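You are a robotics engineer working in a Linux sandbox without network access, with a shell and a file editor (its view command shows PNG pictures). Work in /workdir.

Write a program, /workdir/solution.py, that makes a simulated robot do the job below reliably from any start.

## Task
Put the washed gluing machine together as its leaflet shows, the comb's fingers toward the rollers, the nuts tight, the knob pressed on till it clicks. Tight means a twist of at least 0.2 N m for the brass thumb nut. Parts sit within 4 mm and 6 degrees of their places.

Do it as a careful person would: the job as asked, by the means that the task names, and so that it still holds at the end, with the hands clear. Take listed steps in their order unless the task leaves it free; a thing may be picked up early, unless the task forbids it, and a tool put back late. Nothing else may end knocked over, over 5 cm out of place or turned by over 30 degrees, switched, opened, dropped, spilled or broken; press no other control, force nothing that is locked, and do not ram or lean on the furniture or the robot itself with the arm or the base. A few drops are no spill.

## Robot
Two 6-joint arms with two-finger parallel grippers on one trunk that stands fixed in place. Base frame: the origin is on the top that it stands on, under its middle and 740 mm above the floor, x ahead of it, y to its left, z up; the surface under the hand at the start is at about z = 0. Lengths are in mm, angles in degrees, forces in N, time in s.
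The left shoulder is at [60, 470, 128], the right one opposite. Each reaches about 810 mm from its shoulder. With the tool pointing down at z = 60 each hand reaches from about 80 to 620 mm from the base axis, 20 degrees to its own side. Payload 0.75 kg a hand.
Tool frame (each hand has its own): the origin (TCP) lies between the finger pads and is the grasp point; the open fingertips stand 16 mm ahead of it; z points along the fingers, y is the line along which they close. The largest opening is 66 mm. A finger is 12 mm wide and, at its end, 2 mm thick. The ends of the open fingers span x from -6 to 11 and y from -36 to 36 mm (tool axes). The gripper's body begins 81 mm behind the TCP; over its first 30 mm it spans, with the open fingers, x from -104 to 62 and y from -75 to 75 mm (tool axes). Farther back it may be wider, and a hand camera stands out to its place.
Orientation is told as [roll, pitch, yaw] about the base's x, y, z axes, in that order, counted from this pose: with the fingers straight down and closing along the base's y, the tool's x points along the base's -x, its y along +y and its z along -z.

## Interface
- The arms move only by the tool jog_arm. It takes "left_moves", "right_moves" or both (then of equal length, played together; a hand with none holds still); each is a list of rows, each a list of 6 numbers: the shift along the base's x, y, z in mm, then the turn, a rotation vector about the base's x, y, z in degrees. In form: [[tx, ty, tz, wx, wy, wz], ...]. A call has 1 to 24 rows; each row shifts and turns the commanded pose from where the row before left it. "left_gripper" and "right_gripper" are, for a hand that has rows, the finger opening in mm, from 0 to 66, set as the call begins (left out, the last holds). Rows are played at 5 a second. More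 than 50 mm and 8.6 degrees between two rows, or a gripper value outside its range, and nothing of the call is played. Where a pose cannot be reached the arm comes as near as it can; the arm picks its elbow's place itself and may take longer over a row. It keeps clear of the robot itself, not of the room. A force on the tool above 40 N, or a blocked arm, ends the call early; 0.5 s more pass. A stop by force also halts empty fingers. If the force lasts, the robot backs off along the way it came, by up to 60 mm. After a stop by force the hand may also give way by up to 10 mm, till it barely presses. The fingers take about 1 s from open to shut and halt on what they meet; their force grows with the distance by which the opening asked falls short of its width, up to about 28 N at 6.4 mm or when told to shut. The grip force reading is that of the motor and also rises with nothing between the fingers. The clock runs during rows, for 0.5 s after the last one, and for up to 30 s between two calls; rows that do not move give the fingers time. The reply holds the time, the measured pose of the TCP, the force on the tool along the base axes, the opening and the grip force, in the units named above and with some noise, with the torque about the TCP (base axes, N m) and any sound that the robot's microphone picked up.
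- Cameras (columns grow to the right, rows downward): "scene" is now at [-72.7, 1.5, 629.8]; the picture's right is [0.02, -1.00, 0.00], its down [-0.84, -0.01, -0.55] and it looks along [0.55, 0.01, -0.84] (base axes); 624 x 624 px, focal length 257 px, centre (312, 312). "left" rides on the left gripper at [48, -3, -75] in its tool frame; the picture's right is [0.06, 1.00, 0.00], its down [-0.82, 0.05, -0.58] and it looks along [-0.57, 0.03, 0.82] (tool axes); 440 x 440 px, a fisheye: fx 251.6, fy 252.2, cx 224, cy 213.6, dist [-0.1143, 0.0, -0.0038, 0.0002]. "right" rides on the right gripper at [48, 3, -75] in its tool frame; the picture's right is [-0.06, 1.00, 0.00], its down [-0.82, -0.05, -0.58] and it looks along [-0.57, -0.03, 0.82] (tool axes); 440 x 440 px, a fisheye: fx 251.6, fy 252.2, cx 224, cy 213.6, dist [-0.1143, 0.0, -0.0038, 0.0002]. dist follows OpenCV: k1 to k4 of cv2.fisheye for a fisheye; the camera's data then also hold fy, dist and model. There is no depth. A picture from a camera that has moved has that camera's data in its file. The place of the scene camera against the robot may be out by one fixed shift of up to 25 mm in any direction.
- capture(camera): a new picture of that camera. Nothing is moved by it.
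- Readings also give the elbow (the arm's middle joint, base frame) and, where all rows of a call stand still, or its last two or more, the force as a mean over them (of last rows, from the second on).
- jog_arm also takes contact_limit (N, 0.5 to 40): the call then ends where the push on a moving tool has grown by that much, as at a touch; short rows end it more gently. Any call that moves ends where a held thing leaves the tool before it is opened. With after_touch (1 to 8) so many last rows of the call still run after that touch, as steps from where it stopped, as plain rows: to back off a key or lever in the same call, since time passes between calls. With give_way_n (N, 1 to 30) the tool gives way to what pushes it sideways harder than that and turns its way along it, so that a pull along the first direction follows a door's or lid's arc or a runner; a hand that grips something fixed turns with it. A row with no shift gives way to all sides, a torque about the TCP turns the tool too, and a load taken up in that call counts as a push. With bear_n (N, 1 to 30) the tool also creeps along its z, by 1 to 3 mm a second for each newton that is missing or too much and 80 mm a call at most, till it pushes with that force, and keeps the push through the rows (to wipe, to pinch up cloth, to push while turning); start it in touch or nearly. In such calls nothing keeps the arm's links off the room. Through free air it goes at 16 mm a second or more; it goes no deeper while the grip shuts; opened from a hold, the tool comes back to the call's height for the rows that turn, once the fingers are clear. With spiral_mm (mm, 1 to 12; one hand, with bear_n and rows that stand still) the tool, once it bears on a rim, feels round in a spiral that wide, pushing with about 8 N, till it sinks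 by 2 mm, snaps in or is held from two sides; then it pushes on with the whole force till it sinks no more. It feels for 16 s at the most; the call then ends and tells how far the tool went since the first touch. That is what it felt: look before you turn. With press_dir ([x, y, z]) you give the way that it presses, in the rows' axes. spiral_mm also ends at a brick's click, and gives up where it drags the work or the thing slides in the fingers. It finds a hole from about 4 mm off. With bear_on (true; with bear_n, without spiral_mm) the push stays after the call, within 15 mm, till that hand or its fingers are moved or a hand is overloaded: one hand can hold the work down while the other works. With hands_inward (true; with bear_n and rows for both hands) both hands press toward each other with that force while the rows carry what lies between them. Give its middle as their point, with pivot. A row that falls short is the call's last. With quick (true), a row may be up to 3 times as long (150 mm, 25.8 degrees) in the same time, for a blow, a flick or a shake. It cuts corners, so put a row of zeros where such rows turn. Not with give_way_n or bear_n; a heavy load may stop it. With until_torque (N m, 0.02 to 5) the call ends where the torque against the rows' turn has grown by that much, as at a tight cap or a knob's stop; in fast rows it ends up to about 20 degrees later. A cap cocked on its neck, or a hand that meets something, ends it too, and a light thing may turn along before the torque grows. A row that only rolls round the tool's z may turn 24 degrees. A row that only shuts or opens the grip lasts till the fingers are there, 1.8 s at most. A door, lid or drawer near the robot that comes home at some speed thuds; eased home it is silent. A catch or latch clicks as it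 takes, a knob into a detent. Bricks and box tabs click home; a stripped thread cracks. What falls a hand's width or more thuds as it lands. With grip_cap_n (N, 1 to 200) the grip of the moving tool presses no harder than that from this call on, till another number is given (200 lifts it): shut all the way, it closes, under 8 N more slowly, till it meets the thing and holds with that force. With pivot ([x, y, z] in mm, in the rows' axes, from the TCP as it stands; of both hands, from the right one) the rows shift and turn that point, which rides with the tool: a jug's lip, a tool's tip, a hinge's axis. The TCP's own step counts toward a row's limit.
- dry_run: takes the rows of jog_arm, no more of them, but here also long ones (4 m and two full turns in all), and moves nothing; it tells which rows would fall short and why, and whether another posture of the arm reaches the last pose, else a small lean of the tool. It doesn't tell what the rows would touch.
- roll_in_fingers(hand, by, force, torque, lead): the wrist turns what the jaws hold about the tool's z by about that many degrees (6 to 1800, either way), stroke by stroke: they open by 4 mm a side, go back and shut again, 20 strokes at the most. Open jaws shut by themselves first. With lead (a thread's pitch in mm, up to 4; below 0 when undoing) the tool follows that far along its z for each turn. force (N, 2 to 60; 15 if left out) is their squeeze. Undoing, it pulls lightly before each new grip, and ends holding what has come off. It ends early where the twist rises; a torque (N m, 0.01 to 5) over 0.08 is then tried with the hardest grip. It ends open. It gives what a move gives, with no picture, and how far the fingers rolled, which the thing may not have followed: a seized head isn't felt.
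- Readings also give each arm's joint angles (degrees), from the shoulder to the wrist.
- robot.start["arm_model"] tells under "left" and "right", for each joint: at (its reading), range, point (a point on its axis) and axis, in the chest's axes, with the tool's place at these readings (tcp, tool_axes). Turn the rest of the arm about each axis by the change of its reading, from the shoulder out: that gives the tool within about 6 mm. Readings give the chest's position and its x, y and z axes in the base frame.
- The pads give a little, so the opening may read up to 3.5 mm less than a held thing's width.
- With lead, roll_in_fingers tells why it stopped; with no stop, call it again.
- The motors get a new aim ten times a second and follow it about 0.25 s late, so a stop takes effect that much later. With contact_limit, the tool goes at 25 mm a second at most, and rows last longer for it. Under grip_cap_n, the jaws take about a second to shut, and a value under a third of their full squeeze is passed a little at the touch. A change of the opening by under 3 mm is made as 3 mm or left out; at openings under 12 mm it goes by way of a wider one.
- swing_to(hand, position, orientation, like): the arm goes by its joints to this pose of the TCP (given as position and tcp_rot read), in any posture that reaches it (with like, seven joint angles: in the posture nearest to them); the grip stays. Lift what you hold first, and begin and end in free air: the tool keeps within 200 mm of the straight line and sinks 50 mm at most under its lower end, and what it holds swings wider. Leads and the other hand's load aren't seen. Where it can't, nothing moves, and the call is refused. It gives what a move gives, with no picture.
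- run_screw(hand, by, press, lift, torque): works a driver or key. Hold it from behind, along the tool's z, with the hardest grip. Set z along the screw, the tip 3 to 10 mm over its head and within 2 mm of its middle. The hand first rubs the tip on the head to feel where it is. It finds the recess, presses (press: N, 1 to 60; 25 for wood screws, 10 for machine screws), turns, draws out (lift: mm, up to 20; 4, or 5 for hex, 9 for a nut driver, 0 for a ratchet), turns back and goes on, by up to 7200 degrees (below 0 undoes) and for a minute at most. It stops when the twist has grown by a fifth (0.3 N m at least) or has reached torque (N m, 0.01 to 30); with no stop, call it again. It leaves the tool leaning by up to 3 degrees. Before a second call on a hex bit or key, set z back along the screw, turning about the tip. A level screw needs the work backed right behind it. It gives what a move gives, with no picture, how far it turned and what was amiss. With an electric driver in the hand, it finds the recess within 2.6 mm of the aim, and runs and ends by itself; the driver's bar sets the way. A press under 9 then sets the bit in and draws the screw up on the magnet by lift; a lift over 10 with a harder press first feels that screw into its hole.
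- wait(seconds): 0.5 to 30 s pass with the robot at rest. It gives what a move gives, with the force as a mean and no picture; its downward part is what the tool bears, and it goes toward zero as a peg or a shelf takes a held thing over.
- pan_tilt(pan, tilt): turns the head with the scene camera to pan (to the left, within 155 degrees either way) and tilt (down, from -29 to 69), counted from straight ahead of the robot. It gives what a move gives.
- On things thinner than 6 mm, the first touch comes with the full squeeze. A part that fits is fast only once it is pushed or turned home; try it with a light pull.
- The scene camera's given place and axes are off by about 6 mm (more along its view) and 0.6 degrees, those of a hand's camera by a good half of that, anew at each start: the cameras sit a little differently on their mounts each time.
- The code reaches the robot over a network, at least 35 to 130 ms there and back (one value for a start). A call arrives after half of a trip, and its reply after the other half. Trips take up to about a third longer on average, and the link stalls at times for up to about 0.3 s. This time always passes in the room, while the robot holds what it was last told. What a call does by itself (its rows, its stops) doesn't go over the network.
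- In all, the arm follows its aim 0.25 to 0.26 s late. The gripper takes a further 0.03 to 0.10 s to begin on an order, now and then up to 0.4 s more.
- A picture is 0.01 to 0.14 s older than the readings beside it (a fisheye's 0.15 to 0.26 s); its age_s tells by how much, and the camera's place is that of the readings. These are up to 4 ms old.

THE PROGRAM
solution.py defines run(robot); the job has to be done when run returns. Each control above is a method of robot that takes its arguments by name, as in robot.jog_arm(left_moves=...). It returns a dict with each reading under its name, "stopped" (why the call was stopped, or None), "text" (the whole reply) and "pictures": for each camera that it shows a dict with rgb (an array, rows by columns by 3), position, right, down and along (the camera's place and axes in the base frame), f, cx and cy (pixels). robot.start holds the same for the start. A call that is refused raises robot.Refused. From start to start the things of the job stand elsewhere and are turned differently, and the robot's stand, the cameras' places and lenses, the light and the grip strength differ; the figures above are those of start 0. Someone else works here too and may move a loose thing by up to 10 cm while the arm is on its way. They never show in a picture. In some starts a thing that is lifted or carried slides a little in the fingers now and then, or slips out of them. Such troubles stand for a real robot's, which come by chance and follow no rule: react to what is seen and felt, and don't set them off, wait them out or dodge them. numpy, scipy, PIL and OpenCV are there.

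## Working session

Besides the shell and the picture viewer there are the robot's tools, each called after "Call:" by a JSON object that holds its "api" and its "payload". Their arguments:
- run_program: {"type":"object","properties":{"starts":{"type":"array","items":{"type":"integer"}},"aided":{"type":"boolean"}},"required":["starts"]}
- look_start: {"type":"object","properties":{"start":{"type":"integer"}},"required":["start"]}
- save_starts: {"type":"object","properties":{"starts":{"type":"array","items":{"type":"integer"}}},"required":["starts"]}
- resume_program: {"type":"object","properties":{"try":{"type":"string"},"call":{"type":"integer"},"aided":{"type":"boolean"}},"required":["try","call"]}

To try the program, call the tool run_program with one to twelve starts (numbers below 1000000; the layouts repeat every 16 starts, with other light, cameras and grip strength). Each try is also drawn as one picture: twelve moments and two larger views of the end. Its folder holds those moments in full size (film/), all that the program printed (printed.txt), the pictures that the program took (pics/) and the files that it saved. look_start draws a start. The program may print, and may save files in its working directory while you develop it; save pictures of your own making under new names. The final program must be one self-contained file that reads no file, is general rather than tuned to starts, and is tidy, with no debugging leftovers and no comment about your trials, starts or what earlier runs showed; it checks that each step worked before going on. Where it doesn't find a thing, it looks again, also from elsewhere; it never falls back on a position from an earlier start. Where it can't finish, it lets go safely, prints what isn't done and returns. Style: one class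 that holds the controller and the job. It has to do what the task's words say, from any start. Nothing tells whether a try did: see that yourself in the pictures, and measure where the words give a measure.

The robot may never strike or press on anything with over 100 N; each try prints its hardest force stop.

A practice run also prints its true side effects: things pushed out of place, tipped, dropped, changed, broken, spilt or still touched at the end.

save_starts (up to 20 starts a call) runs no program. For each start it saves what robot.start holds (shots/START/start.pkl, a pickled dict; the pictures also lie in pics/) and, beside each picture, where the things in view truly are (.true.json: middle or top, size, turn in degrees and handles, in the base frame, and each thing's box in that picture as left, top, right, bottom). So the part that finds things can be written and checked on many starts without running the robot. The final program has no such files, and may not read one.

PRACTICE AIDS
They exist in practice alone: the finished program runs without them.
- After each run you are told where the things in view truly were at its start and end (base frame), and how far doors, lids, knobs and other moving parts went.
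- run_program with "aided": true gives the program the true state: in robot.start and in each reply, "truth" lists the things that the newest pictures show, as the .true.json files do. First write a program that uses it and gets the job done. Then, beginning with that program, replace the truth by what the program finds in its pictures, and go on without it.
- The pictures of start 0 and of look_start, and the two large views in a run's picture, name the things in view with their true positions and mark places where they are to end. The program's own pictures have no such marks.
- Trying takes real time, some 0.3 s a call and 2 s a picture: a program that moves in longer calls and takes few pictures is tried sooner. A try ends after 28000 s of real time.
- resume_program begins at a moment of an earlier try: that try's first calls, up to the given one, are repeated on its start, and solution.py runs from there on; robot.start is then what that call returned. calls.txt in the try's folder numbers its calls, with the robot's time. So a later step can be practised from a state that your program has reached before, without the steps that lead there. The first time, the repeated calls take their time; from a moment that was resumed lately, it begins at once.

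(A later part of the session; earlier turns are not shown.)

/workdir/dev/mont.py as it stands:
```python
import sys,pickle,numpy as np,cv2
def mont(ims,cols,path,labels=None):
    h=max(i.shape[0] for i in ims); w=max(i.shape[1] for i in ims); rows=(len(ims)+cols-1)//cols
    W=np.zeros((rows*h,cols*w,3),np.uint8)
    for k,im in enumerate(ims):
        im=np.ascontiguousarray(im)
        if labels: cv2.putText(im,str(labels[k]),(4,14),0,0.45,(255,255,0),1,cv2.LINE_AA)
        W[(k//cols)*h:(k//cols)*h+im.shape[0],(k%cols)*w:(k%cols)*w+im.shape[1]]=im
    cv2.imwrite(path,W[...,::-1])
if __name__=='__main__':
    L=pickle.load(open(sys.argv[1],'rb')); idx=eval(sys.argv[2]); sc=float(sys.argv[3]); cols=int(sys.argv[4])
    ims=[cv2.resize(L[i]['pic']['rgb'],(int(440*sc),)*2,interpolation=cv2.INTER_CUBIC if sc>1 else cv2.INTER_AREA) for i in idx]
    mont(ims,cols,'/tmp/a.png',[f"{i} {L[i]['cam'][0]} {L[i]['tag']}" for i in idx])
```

View /tmp/a.png

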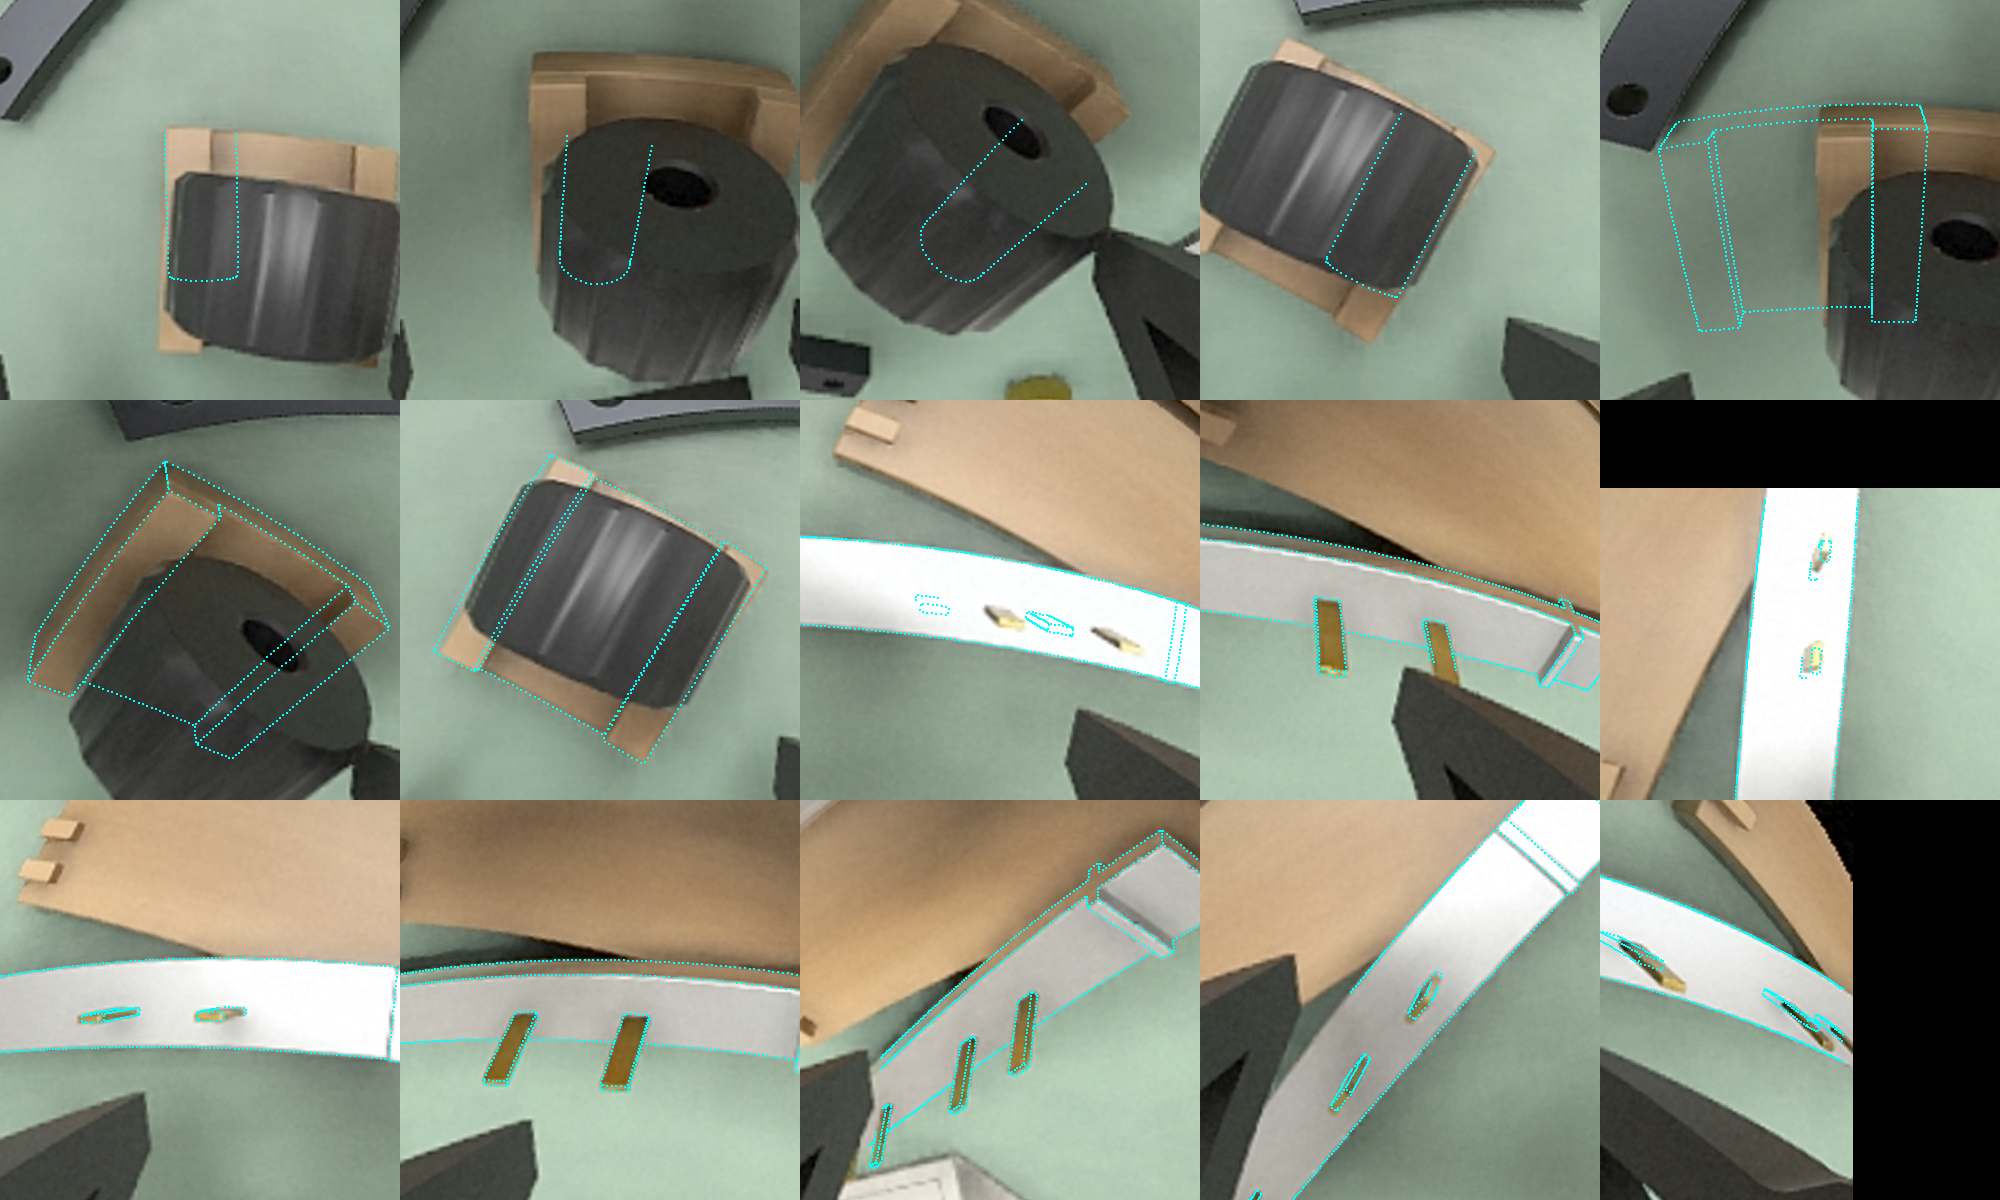

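```bash
cd /workdir; ls; ls dev runs; wc -l dev/*.py; cat dev/kin.py dev/cam.py dev/bot.py
```

```text
dev
pics
runs
shots
solution.py
start0
dev:
__pycache__
ba.py
bot.py
cam.py
eng.py
fit_frame.py
fit_kin.py
fit_parts.py
fit_parts2.py
fit_parts3.py
frame4.pkl
init_frame.py
kin.py
mont.py
views4.pkl

runs:
002_start0
003_start13
003_start4
004_start4
005_start4
006_start0
   22 dev/ba.py
   41 dev/bot.py
   29 dev/cam.py
  130 dev/eng.py
   23 dev/fit_frame.py
   41 dev/fit_kin.py
   42 dev/fit_parts.py
   55 dev/fit_parts2.py
   22 dev/fit_parts3.py
   23 dev/init_frame.py
   36 dev/kin.py
   13 dev/mont.py
  477 total
import numpy as np
from scipy.spatial.transform import Rotation as Rot
R0=np.diag([-1.,1,-1])
def rot_of(rpy): return Rot.from_euler('xyz',rpy,degrees=True).as_matrix()@R0
def rpy_of(R): return Rot.from_matrix(R@R0).as_euler('xyz',degrees=True)
def T_of(R,p):
    T=np.eye(4); T[:3,:3]=R; T[:3,3]=p; return T
def rv(v): return Rot.from_rotvec(v).as_matrix()
def inv(T): return T_of(T[:3,:3].T,-T[:3,:3].T@T[:3,3])
class Chain:
    def __init__(s,m,chest):
        k=[0,1,3,4,5,6]
        s.at=np.radians(np.array(m['at'])[k]); s.rng=np.radians(np.array(m['range'])[k])
        s.pt=np.array(m['point'])[k]+chest; ax=np.array(m['axis'])[k]; s.ax=ax/np.linalg.norm(ax,axis=1)[:,None]
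        u,_,v=np.linalg.svd(np.array(m['tool_axes']).T)
        s.T0=T_of(u@v,np.array(m['tcp'])+chest)
    def fk(s,q,jac=False):
        T=np.eye(4); A=[];P=[]
        for i in range(6):
            A.append(T[:3,:3]@s.ax[i]); P.append(T[:3,:3]@s.pt[i]+T[:3,3])
            R=rv(s.ax[i]*(q[i]-s.at[i])); T=T@T_of(R,s.pt[i]-R@s.pt[i])
        T=T@s.T0
        if not jac: return T
        A=np.array(A);P=np.array(P)
        return T,np.vstack([np.cross(A,T[:3,3]-P).T,A.T])
    def ik(s,T,q):
        q=np.array(q,float)
        for i in range(50):
            Tq,J=s.fk(q,True); e=np.r_[T[:3,3]-Tq[:3,3],200*Rot.from_matrix(T[:3,:3]@Tq[:3,:3].T).as_rotvec()]
            if np.linalg.norm(e)<1e-3: return q,True
            J[3:]*=200
            d=np.linalg.solve(J.T@J+np.eye(6)*4,J.T@e); q=np.clip(q+d*min(1,0.4/np.abs(d).max()),s.rng[:,0],s.rng[:,1])
        return q,np.linalg.norm(e)<0.1
def q_of(r,h): return np.radians(np.array(r[h+'_joint angles'])[[0,1,3,4,5,6]])
def T_read(r,h): return T_of(rot_of(r[h+'_tcp_rot']),r[h+'_position'])
def delta(Ta,Tb): return np.r_[Tb[:3,3]-Ta[:3,3],Rot.from_matrix(Tb[:3,:3]@Ta[:3,:3].T).as_rotvec(degrees=True)]
import numpy as np, cv2, json
from kin import *
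class Cam:
    def __init__(s,p):
        s.T=T_of(np.array([p['right'],p['down'],p['along']],float).T,p['position'])
        u,_,v=np.linalg.svd(s.T[:3,:3]); s.T[:3,:3]=u@v
        s.f=np.array([p['f'],p.get('fy',p['f'])]); s.c=np.array([p['cx'],p['cy']],float)-0.5
        s.k=np.array(p['dist']) if 'dist' in p else None; s.rgb=p.get('rgb')
    def pix(s,P):
        if s.k is None: return P[...,:2]/P[...,2:]*s.f+s.c
        r=np.hypot(P[...,0],P[...,1])+1e-9; t=np.arctan2(r,P[...,2]); t2=t*t; k=s.k
        td=t*(1+t2*(k[0]+t2*(k[1]+t2*(k[2]+t2*k[3]))))
        return P[...,:2]*(td/r)[...,None]*s.f+s.c
    def proj(s,X,T=None):
        T=s.T if T is None else T
        return s.pix((np.asarray(X,float)-T[:3,3])@T[:3,:3])
    def dirs(s,uv):
        m=(np.asarray(uv,float)-s.c)/s.f
        if s.k is None: d=np.concatenate([m,np.ones(m.shape[:-1]+(1,))],-1); return d/np.linalg.norm(d,axis=-1,keepdims=True)
        td=np.hypot(m[...,0],m[...,1])+1e-9; t=td.copy(); k=s.k
        for i in range(12):
            t2=t*t; t=np.minimum(td/(1+t2*(k[0]+t2*(k[1]+t2*(k[2]+t2*k[3])))),1.5)
        return np.concatenate([m*(np.sin(t)/td)[...,None],np.cos(t)[...,None]],-1)
    def onz(s,uv,z,T=None):
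        T=s.T if T is None else T
        d=s.dirs(uv)@T[:3,:3].T
        return T[:3,3]+d*((z-T[2,3])/d[...,2])[...,None]
def load(path):
    p=json.load(open(path+'.json')); p['rgb']=cv2.imread(path+'.png')[...,::-1].copy(); return Cam(p)
import pickle, time
from cam import *
def Rz(a): return rv([0,0,np.radians(a)])
def Ry(a): return rv([0,np.radians(a),0])
def Rx(a): return rv([np.radians(a),0,0])
def tool(p,yaw=0,pitch=0,roll=0): return T_of(Rz(yaw)@Ry(pitch)@Rx(roll)@R0,p)
class Bot:
    def __init__(s,robot):
        s.rb=robot; s.r=st=robot.start
        am=st.get('arm_model') or pickle.load(open('/workdir/shots/0/start.pkl','rb'))['arm_model']
        s.ch={h:Chain(am[h],np.array([0,0,128.])) for h in ('left','right')}
        s.cmd={h:T_read(st,h) for h in s.ch}; s.log=[]
    def solve(s,h,T):
        w=T[:3,3]-200*T[:3,2]; sg=1 if h=='right' else -1
        az=np.arctan2(w[1]+470*sg,w[0]-60); best=None
        yaw=np.arctan2(-T[0,1],T[1,1]); q7=(az-yaw+np.pi)%(2*np.pi)-np.pi
        q,ok=s.ch[h].ik(T,[az*sg,0.3,1.4,0,1.2,np.clip(q7*sg,-3,3)])
        return q,ok and q[2]>0.3 and abs(q[3])<1.6 and q[4]>0.15
    def jog(s,h,rows,**kw):
        s.r=s.rb.jog_arm(**{h+'_moves':[list(map(float,r)) for r in rows]},**kw)
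        if s.r['stopped']: print('STOP',s.r['stopped']); s.cmd[h]=T_read(s.r,h)
        return s.r
    def go(s,h,T,grip=None,still=2):
        qa,_=s.ch[h].ik(s.cmd[h],q_of(s.r,h)); qb,ok=s.solve(h,T)
        if not ok: print('unreachable',h,T[:3,3]); return False
        Ta=s.cmd[h]; n=int(max(np.linalg.norm(T[:3,3]-Ta[:3,3])/35,np.degrees(np.abs(qb-qa)).max()/7))+1
        while True:
            Ts=[Ta]
            for i in range(1,n+1):
                M=s.ch[h].fk(qa+(qb-qa)*i/n); M[2,3]=max(M[2,3],Ta[2,3]+(T[2,3]-Ta[2,3])*i/n); Ts.append(M)
            Ts[-1]=T
            rows=[delta(a,b) for a,b in zip(Ts,Ts[1:])]
            if max(np.linalg.norm(r[3:]) for r in rows)<8.4 and max(np.linalg.norm(r[:3]) for r in rows)<48: break
            n+=1
        rows+=[np.zeros(6)]*still
        for i in range(0,len(rows),24):
            if s.jog(h,rows[i:i+24],**({h+'_gripper':grip} if grip is not None else {}))['stopped']: return False
        s.cmd[h]=T; return True
    def cap(s,c,tag=''):
        r=s.rb.capture(camera=c); s.log.append(dict(cam=c,pic=r['pictures'][c],r={k:v for k,v in s.r.items() if k not in('pictures','arm_model')},tag=tag,truth=r.get('truth'))); return Cam(r['pictures'][c])
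    def save(s): pickle.dump(s.log,open('log.pkl','wb'))
```

```bash
cd /workdir; cat dev/eng.py; cat dev/fit_frame.py dev/fit_kin.py
```

```text
import numpy as np, cv2
from cam import *
AX=np.eye(3)
class Shape:
    """boxes: (x0,x1,y0,y1,z0,z1); rods/holes: (axis, a, b, lo, hi, r) with a, b the other two coordinates in x,y,z order."""
    def __init__(s,boxes=(),rods=(),holes=(),lines=(),step=2.0,like=None):
        s.boxes=np.sort(np.array(boxes,float).reshape(-1,3,2),axis=2); s.rods=list(rods); s.holes=list(holes); s.step=step
        s.counts=[]; it=iter(like.counts) if like else None
        def count(l):
            n=next(it) if like else max(int(round(l/step)),1); s.counts.append(n); return n
        s.count=count
        P=[];D=[]
        segs=list(lines)
        for b in s.boxes:
            for k in range(3):
                i,j=[a for a in range(3) if a!=k]
                for u in b[i]:
                    for v in b[j]:
                        p=np.zeros((2,3)); p[:,k]=b[k]; p[:,i]=u; p[:,j]=v; segs.append(p)
        for a,b in np.array(segs,float).reshape(-1,2,3):
            l=np.linalg.norm(b-a); n=count(l); P.append(a+np.outer((np.arange(n)+.5)/n,b-a)); D.append(np.tile((b-a)/l,(n,1)))
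        for k,a,b,lo,hi,r in s.rods+s.holes:
            i,j=[x for x in range(3) if x!=k]; n=count(max(2*np.pi*r,8*step)); t=(np.arange(n)+.5)/n*2*np.pi
            for e in (lo,hi):
                P.append(np.outer(a+r*np.cos(t),AX[i])+np.outer(b+r*np.sin(t),AX[j])+e*AX[k]); D.append(np.outer(-np.sin(t),AX[i])+np.outer(np.cos(t),AX[j]))
        s.nrod=[count(abs(r[4]-r[3])) for r in s.rods]
        P=np.vstack(P);D=np.vstack(D)
        if like: s.keep=like.keep
        else:
            U=np.cross(D,[.53,.31,.79]); U/=np.linalg.norm(U,axis=1)[:,None]; V=np.cross(D,U)
            fill=sum(s.solid(P+0.25*(np.cos(t)*U+np.sin(t)*V)).astype(int) for t in np.arange(16)*np.pi/8)
            s.keep=((fill>0)&(fill<7))|((fill>9)&(fill<16))
        s.P=P[s.keep]; s.D=D[s.keep]
    def solid(s,P):
        def inrod(rod):
            k,a,b,lo,hi,r=rod; i,j=[x for x in range(3) if x!=k]
            return (np.hypot(P[:,i]-a,P[:,j]-b)<r)&(P[:,k]>min(lo,hi))&(P[:,k]<max(lo,hi))
        m=((P[:,None]>s.boxes[:,:,0])&(P[:,None]<s.boxes[:,:,1])).all(2).any(1)
        for r in s.rods: m|=inrod(r)
        for r in s.holes: m&=~inrod(r)
        return m
    def edges(s,eye):
        P=[s.P];D=[s.D]
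        for (k,a,b,lo,hi,r),n in zip(s.rods,s.nrod):
            i,j=[x for x in range(3) if x!=k]; d=np.hypot(eye[i]-a,eye[j]-b); t0=np.arctan2(eye[j]-b,eye[i]-a); dt=np.arccos(min(r/d,1))
            for t in (t0-dt,t0+dt):
                P.append((a+r*np.cos(t))*AX[i]+(b+r*np.sin(t))*AX[j]+np.outer(lo+(hi-lo)*(np.arange(n)+.5)/n,AX[k])); D.append(np.tile(AX[k],(n,1)))
        return np.vstack(P),np.vstack(D)
    def hides(s,eye,P,grow=-0.15):
        d=P-eye; d=np.where(np.abs(d)<1e-9,1e-9,d); out=np.zeros(len(P),bool); w=1/d
        for b in s.boxes:
            a=(b[:,0]-grow-eye)*w; c=(b[:,1]+grow-eye)*w
            t0=np.minimum(a,c).max(1); t1=np.maximum(a,c).min(1); out|=(t0<t1)&(t0<1)&(t1>0)
        for k,a,b,lo,hi,r in s.rods:
            i,j=[x for x in range(3) if x!=k]; ei,ej=eye[i]-a,eye[j]-b
            A=d[:,i]**2+d[:,j]**2; B=d[:,i]*ei+d[:,j]*ej; disc=B*B-A*(ei*ei+ej*ej-(r+grow)**2); q=np.sqrt(np.maximum(disc,0))
            u=(min(lo,hi)-grow-eye[k])*w[:,k]; v=(max(lo,hi)+grow-eye[k])*w[:,k]
            t0=np.maximum((-B-q)/A,np.minimum(u,v)); t1=np.minimum((-B+q)/A,np.maximum(u,v)); out|=(disc>0)&(t0<t1)&(t0<1)&(t1>0)
        return out
def app(T,P): return P@T[:3,:3].T+T[:3,3]
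def free_mask(rgb):
    g=cv2.GaussianBlur(rgb,(0,0),1).max(2); m=np.zeros(g.shape,np.uint8); cv2.circle(m,(224,214),226,1,-1)
    m[:4]=m[-4:]=0; m[:,:4]=m[:,-4:]=0
    dark=((g<0.42*np.percentile(g[m>0],70))&(rgb[...,0].astype(int)-rgb[...,1]<12)).astype(np.uint8)
    n,l=cv2.connectedComponents(cv2.morphologyEx(dark,cv2.MORPH_OPEN,np.ones((5,5))))
    f=np.isin(l,[k for k in set(l[425,220:221])|set(l[380,40:60])|set(l[380,390:410]) if k]).astype(np.uint8)
    return (m>0)&(cv2.dilate(f,np.ones((9,9)))==0)
def visible(cam,shape,X,free,others=()):
    """X: shape -> camera.  Returns indices of edge samples in view."""
    eye=inv(X)[:3,3]; P,D=shape.edges(eye); Q=app(X,P); uv=cam.pix(Q); k=np.round(uv).astype(int); H,W=free.shape
    ok=(Q[:,2]>5)&(k[:,0]>=0)&(k[:,0]<W)&(k[:,1]>=0)&(k[:,1]<H); i=np.nonzero(ok)[0]; i=i[free[k[i,1],k[i,0]]]
    t=cam.pix(Q[i]+D[i]@X[:3,:3].T*0.1)-uv[i]; sc=cam.f[0]/np.linalg.norm(Q[i],axis=1)*0.1
    i=i[np.linalg.norm(t,axis=1)>0.25*sc]
    i=i[~shape.hides(eye,P[i])]
    for sh,Y in others:
        Z=inv(Y); i=i[~sh.hides(Z[:3,3],app(Z,Q[i]),0.0)]
    return i
def geometry(cam,Q,Dc):
    uv=cam.pix(Q); G=np.stack([cam.pix(Q+0.05*a)-uv for a in AX],2)/0.05
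    t=np.einsum('nij,nj->ni',G,Dc); l=np.linalg.norm(t,axis=1); t/=l[:,None]; n=np.c_[-t[:,1],t[:,0]]
    return uv,t,n,np.einsum('ni,nij->nj',n,G),l
def profiles(img,uv,t,n,reach):
    o=np.arange(-reach-1,reach+1.01,0.5); pr=0
    for a in (-1,0,1):
        m=(uv[:,None]+o[None,:,None]*n[:,None]+a*t[:,None]).astype(np.float32)
        pr=pr+cv2.remap(img,m[...,0],m[...,1],cv2.INTER_CUBIC,borderMode=cv2.BORDER_REPLICATE)/3
    d=pr[:,2:]-pr[:,:-2]
    return o[1:-1],np.sqrt((d*d).sum(2)),pr
def peaks(o,g):
    a,b,c=g[:,:-2],g[:,1:-1],g[:,2:]; pk=(b>a)&(b>=c)
    pos=o[1:-1]+0.25*(a-c)/np.minimum(a-2*b+c,-1e-6)
    return np.where(pk,pos,99),np.where(pk,b,0)
def draw(cam,items,free,sc=2,gamma=0.7):
    im=cv2.resize((255*(cam.rgb/255.)**gamma).astype(np.uint8),None,fx=sc,fy=sc,interpolation=cv2.INTER_CUBIC)
    for k,(sh,X) in enumerate(items):
        i=visible(cam,sh,X,free,items[:k]+items[k+1:]); P,_=sh.edges(inv(X)[:3,3])
        for u,v in (cam.pix(app(X,P[i]))+.5)*sc-.5:
            if 0<=v<im.shape[0]-1 and 0<=u<im.shape[1]-1: im[int(round(v)),int(round(u))]=[(0,255,255),(0,0,255),(255,0,255),(0,255,0)][k%4]; 
            if sc>2 and 0<=v<im.shape[0]-2 and 0<=u<im.shape[1]-2: im[int(v):int(v)+2,int(u):int(u)+2]=[(0,255,255),(0,0,255),(255,0,255),(0,255,0)][k%4]
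    return im
def prep(rgb): return cv2.GaussianBlur(np.sqrt(rgb.astype(np.float32)+6)*16,(0,0),0.6)
def moved(X,d):
    return X@T_of(rv(d[3:]),d[:3])
def fit(cam,img,free,shape,X,sig=(10,10,10,.1,.1,.1),reach=(8,4,2.5),others=()):
    X0=X; W0=np.diag(1/np.array(sig,float)**2)
    for R in reach:
        i=visible(cam,shape,X,free,others); P,D=shape.edges(inv(X)[:3,3]); P=P[i];D=D[i]
        if len(i)<6: return X,0,0,None
        uv,t,n,g,l=geometry(cam,app(X,P),D@X[:3,:3].T); o,G,_=profiles(img,uv,t,n,R); pos,st=peaks(o,G)
        g=g@X[:3,:3]; J=np.c_[g,np.cross(P,g)]; ww=np.minimum(l*shape.step/2.5,1)
        st=st*st/(st*st+8**2); E=inv(X0)@X; e0=np.r_[E[:3,3],Rot.from_matrix(E[:3,:3]).as_rotvec()]; d=np.zeros(6)
        for s in np.geomspace(R*0.6,max(R*0.2,0.6),6):
            r=pos-(J@d)[:,None]; w=st*np.exp(-0.5*(r/s)**2); ws=w.sum(1); m=(w*pos.clip(-50,50)).sum(1)/(ws+1e-9); w=ww*ws/(ws+0.15)/max(s,1)**2
            H=J.T@(J*w[:,None]); d=np.linalg.solve(H+W0,J.T@(w*m)-W0@e0)
        X=moved(X,d)
    r=pos-(J@d)[:,None]; hit=(st*np.exp(-0.5*(r/0.8)**2)).max(1)
    return X,float((hit*ww).sum()/ww.sum()),float(ww.sum()),H
def coarse(cam,img,free,shape,X,reach,others=()):
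    i=visible(cam,shape,X,free,others); P,D=shape.edges(inv(X)[:3,3]); Q=app(X,P[i])
    if len(i)<6: return X
    uv,t,n,g,l=geometry(cam,Q,D[i]@X[:3,:3].T)
    b=cv2.GaussianBlur(img,(0,0),1.0); gx=cv2.Sobel(b,cv2.CV_32F,1,0)/8; gy=cv2.Sobel(b,cv2.CV_32F,0,1)/8
    bins=(np.round(np.arctan2(n[:,1],n[:,0])/np.pi*8).astype(int))%8; S=0; ww=np.minimum(l*shape.step/2.5,1)
    for k in range(8):
        a=k*np.pi/8; u=np.linalg.norm(gx*np.cos(a)+gy*np.sin(a),axis=2); v=np.linalg.norm(gy*np.cos(a)-gx*np.sin(a),axis=2)
        m=np.maximum(u-v,0); m=np.pad(m/(m+6)*free,reach)
        for (x,y),w in zip(np.round(uv[bins==k]).astype(int),ww[bins==k]): S=S+w*m[y:y+2*reach+1,x:x+2*reach+1]
    y,x=np.unravel_index(S.argmax(),S.shape); c=uv.mean(0)
    a,b=cam.dirs(c),cam.dirs(c+[x-reach,y-reach])
    return T_of(rv(np.cross(a,b)),[0,0,0])@X
import pickle
from ba import *
from mont import mont
np.set_printoptions(precision=2,suppress=True,linewidth=170,floatmode='fixed')
P={'x0': -59.3, 'x1': -48.4, 'x2': -40.8, 'x3': -32.8, 'x4': -12.3, 'x5': 12.3, 'x6': 32.5, 'x7': 36.5, 'x8': 45.1, 'x9': 59.5, 'zb': 6.5, 'zt': 70.2, 'zc': 53.0, 'zp': 106.0, 'zm': 33.4, 'zr': 45.2, 'yo': 100, 'yi': 90.4, 'zs': 132.0, 'xs': 26.0,'xs2':26., 'bx': 69.0,'bx2':69., 'by': 118.4,'rs':3.,'zt2':70.,'ys':95.}
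def make(P,like=None):
    globals().update(P)
    cols=[(x0,x1,zt),(x1,x2,zc),(x2,x3,zt),(x3,x4,zp),(x4,x5,zm),(x5,x6,zp),(x6,x7,zt2),(x7,x8,zr),(x8,x9,zt2)]
    return Shape([(-bx,bx2,-by,by,0,zb)]+[(a,b,s*yi,s*yo,zb,z) for s in (1,-1) for a,b,z in cols],[(2,x,s*ys,zp,zs,rs) for s in (1,-1) for x in (-xs,xs2)],step=2.5,like=like)
if __name__=='__main__':
    L=pickle.load(open('../runs/005_start4/log.pkl','rb'))[:18]+pickle.load(open('../runs/004_start4/log.pkl','rb'))[1:36]
    F=T_of(np.eye(3),[301,-52,0]); V=[]; sh=make(P)
    for l in L:
        c=Cam(l['pic']); v=dict(cam=c,img=prep(c.rgb),free=free_mask(c.rgb),l=l); best=None
        for dx in ((0,0,0),(0,8,0),(0,-8,0),(0,0,8),(8,0,0),(-8,0,0)):
            X=coarse(c,v['img'],v['free'],sh,inv(c.T)@F@T_of(np.eye(3),dx),30); X,s,n,_=fit(c,v['img'],v['free'],sh,X,reach=(10,6,4,2.5))
            if best is None or s>best[1]: best=X,s
        v['X']=best[0]; V.append(v)
    P=adjust(make,P,V,[k for k in P if k not in('yo','x4')],rounds=8)
    for i,v in enumerate(V): print(i,v['l']['cam'],round(v['score'],2),delta(np.eye(4),v['cam'].T@v['X']))
    sh=make(P)
    mont([draw(V[i]['cam'],[(sh,V[i]['X'])],V[i]['free'],2.2)[:720] for i in (1,7,10,13)],2,'/tmp/a.png')
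    pickle.dump((P,[(v['l'],v['X'],v['score']) for v in V]),open('frame4.pkl','wb'))
import pickle
from cam import *
from scipy.optimize import least_squares
np.set_printoptions(precision=2,suppress=True,linewidth=170,floatmode='fixed')
P,V=pickle.load(open('frame4.pkl','rb'))
am=pickle.load(open('../shots/4/start.pkl','rb'))['arm_model']
ch={h:Chain(am[h],np.array([0,0,128.])) for h in am}
D=[]
for l,X,s in V:
    h=l['cam']; c=Cam(l['pic']); Tr=T_read(l['r'],h); q,_=ch[h].ik(Tr,q_of(l['r'],h)); D.append([h,q,inv(Tr)@c.T,X,c.T,Tr])
M={}
for h in ch:
    Ms=np.array([d[2] for d in D if d[0]==h]); M[h]=T_of(Rot.from_matrix(Ms[:,:3,:3]).mean().as_matrix(),Ms[:,:3,3].mean(0)); print(M[h][:3].ravel(),Ms[:,:3,3].std(0))
for d in D: d[1],_=ch[d[0]].ik(d[4]@inv(M[d[0]]),d[1])
def torque(h,q):
    c=ch[h]; T=np.eye(4); A=[];Pt=[]
    for i in range(6):
        A.append(T[:3,:3]@c.ax[i]); Pt.append(T[:3,:3]@c.pt[i]+T[:3,3]); R=rv(c.ax[i]*(q[i]-c.at[i])); T=T@T_of(R,c.pt[i]-R@c.pt[i])
    T=T@c.T0
    ms=[(1,0.8,Pt[1]*.3+Pt[2]*.7),(2,0.7,(Pt[2]+Pt[4])/2),(5,0.75,T[:3,3]-125*T[:3,2]-8*T[:3,0])]
    return np.array([sum(m*np.cross(p-Pt[j],[0,0,-9.81])@A[j] for k,m,p in ms if k>=j)/1000 for j in range(6)])
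tau=[torque(d[0],d[1]) for d in D]
def res(x,sag=1):
    F=T_of(rv([0,0,x[2]/57.3]),[x[0],x[1],0]); out=[]
    for (h,q,_,X,_,_),t in zip(D,tau):
        y=x[4+18*(h=='left'):][:18]
        C=ch[h].fk(q+np.radians(y[:6]+sag*y[12:]*t))@M[h]@T_of(rv(y[9:12]/57.3),y[6:9])
        Xs=X.copy(); Xs[:3,3]*=x[3]; Ct=F@inv(Xs); e=delta(C,Ct); out+=list(e[:3])+list(e[3:]*3)
    for k in (4,22): out+=list(x[k:k+6]/3)+list(x[k+6:k+9]/3)+list(x[k+9:k+12]/.4)+list(x[k+12:k+18]/2)
    return np.array(out)
for sag in (0,1):
    s=least_squares(res,np.r_[298,-50,1,1.045,np.zeros(36)],args=(sag,))
    print(s.x[:3],round(s.x[3],4)); print(s.x[4:].reshape(6,6)); R=s.fun[:6*len(D)].reshape(-1,6)/[1,1,1,3,3,3]; print('rms',R.std(0))
for d,r,t in list(zip(D,R,tau))[::3]: print(d[0],np.degrees(d[1]).round(),r,t)
x=s.x
def truecam(l):
    h=l['cam']; c=Cam(l['pic']); q,_=ch[h].ik(c.T@inv(M[h]),q_of(l['r'],h)); y=x[4+18*(h=='left'):][:18]
    return ch[h].fk(q+np.radians(y[:6]+y[12:]*torque(h,q)))@M[h]@T_of(rv(y[9:12]/57.3),y[6:9])
L=pickle.load(open('../runs/005_start4/log.pkl','rb'))
for l in L: l['C']=truecam(l)
pickle.dump(L,open('views4.pkl','wb'))
```

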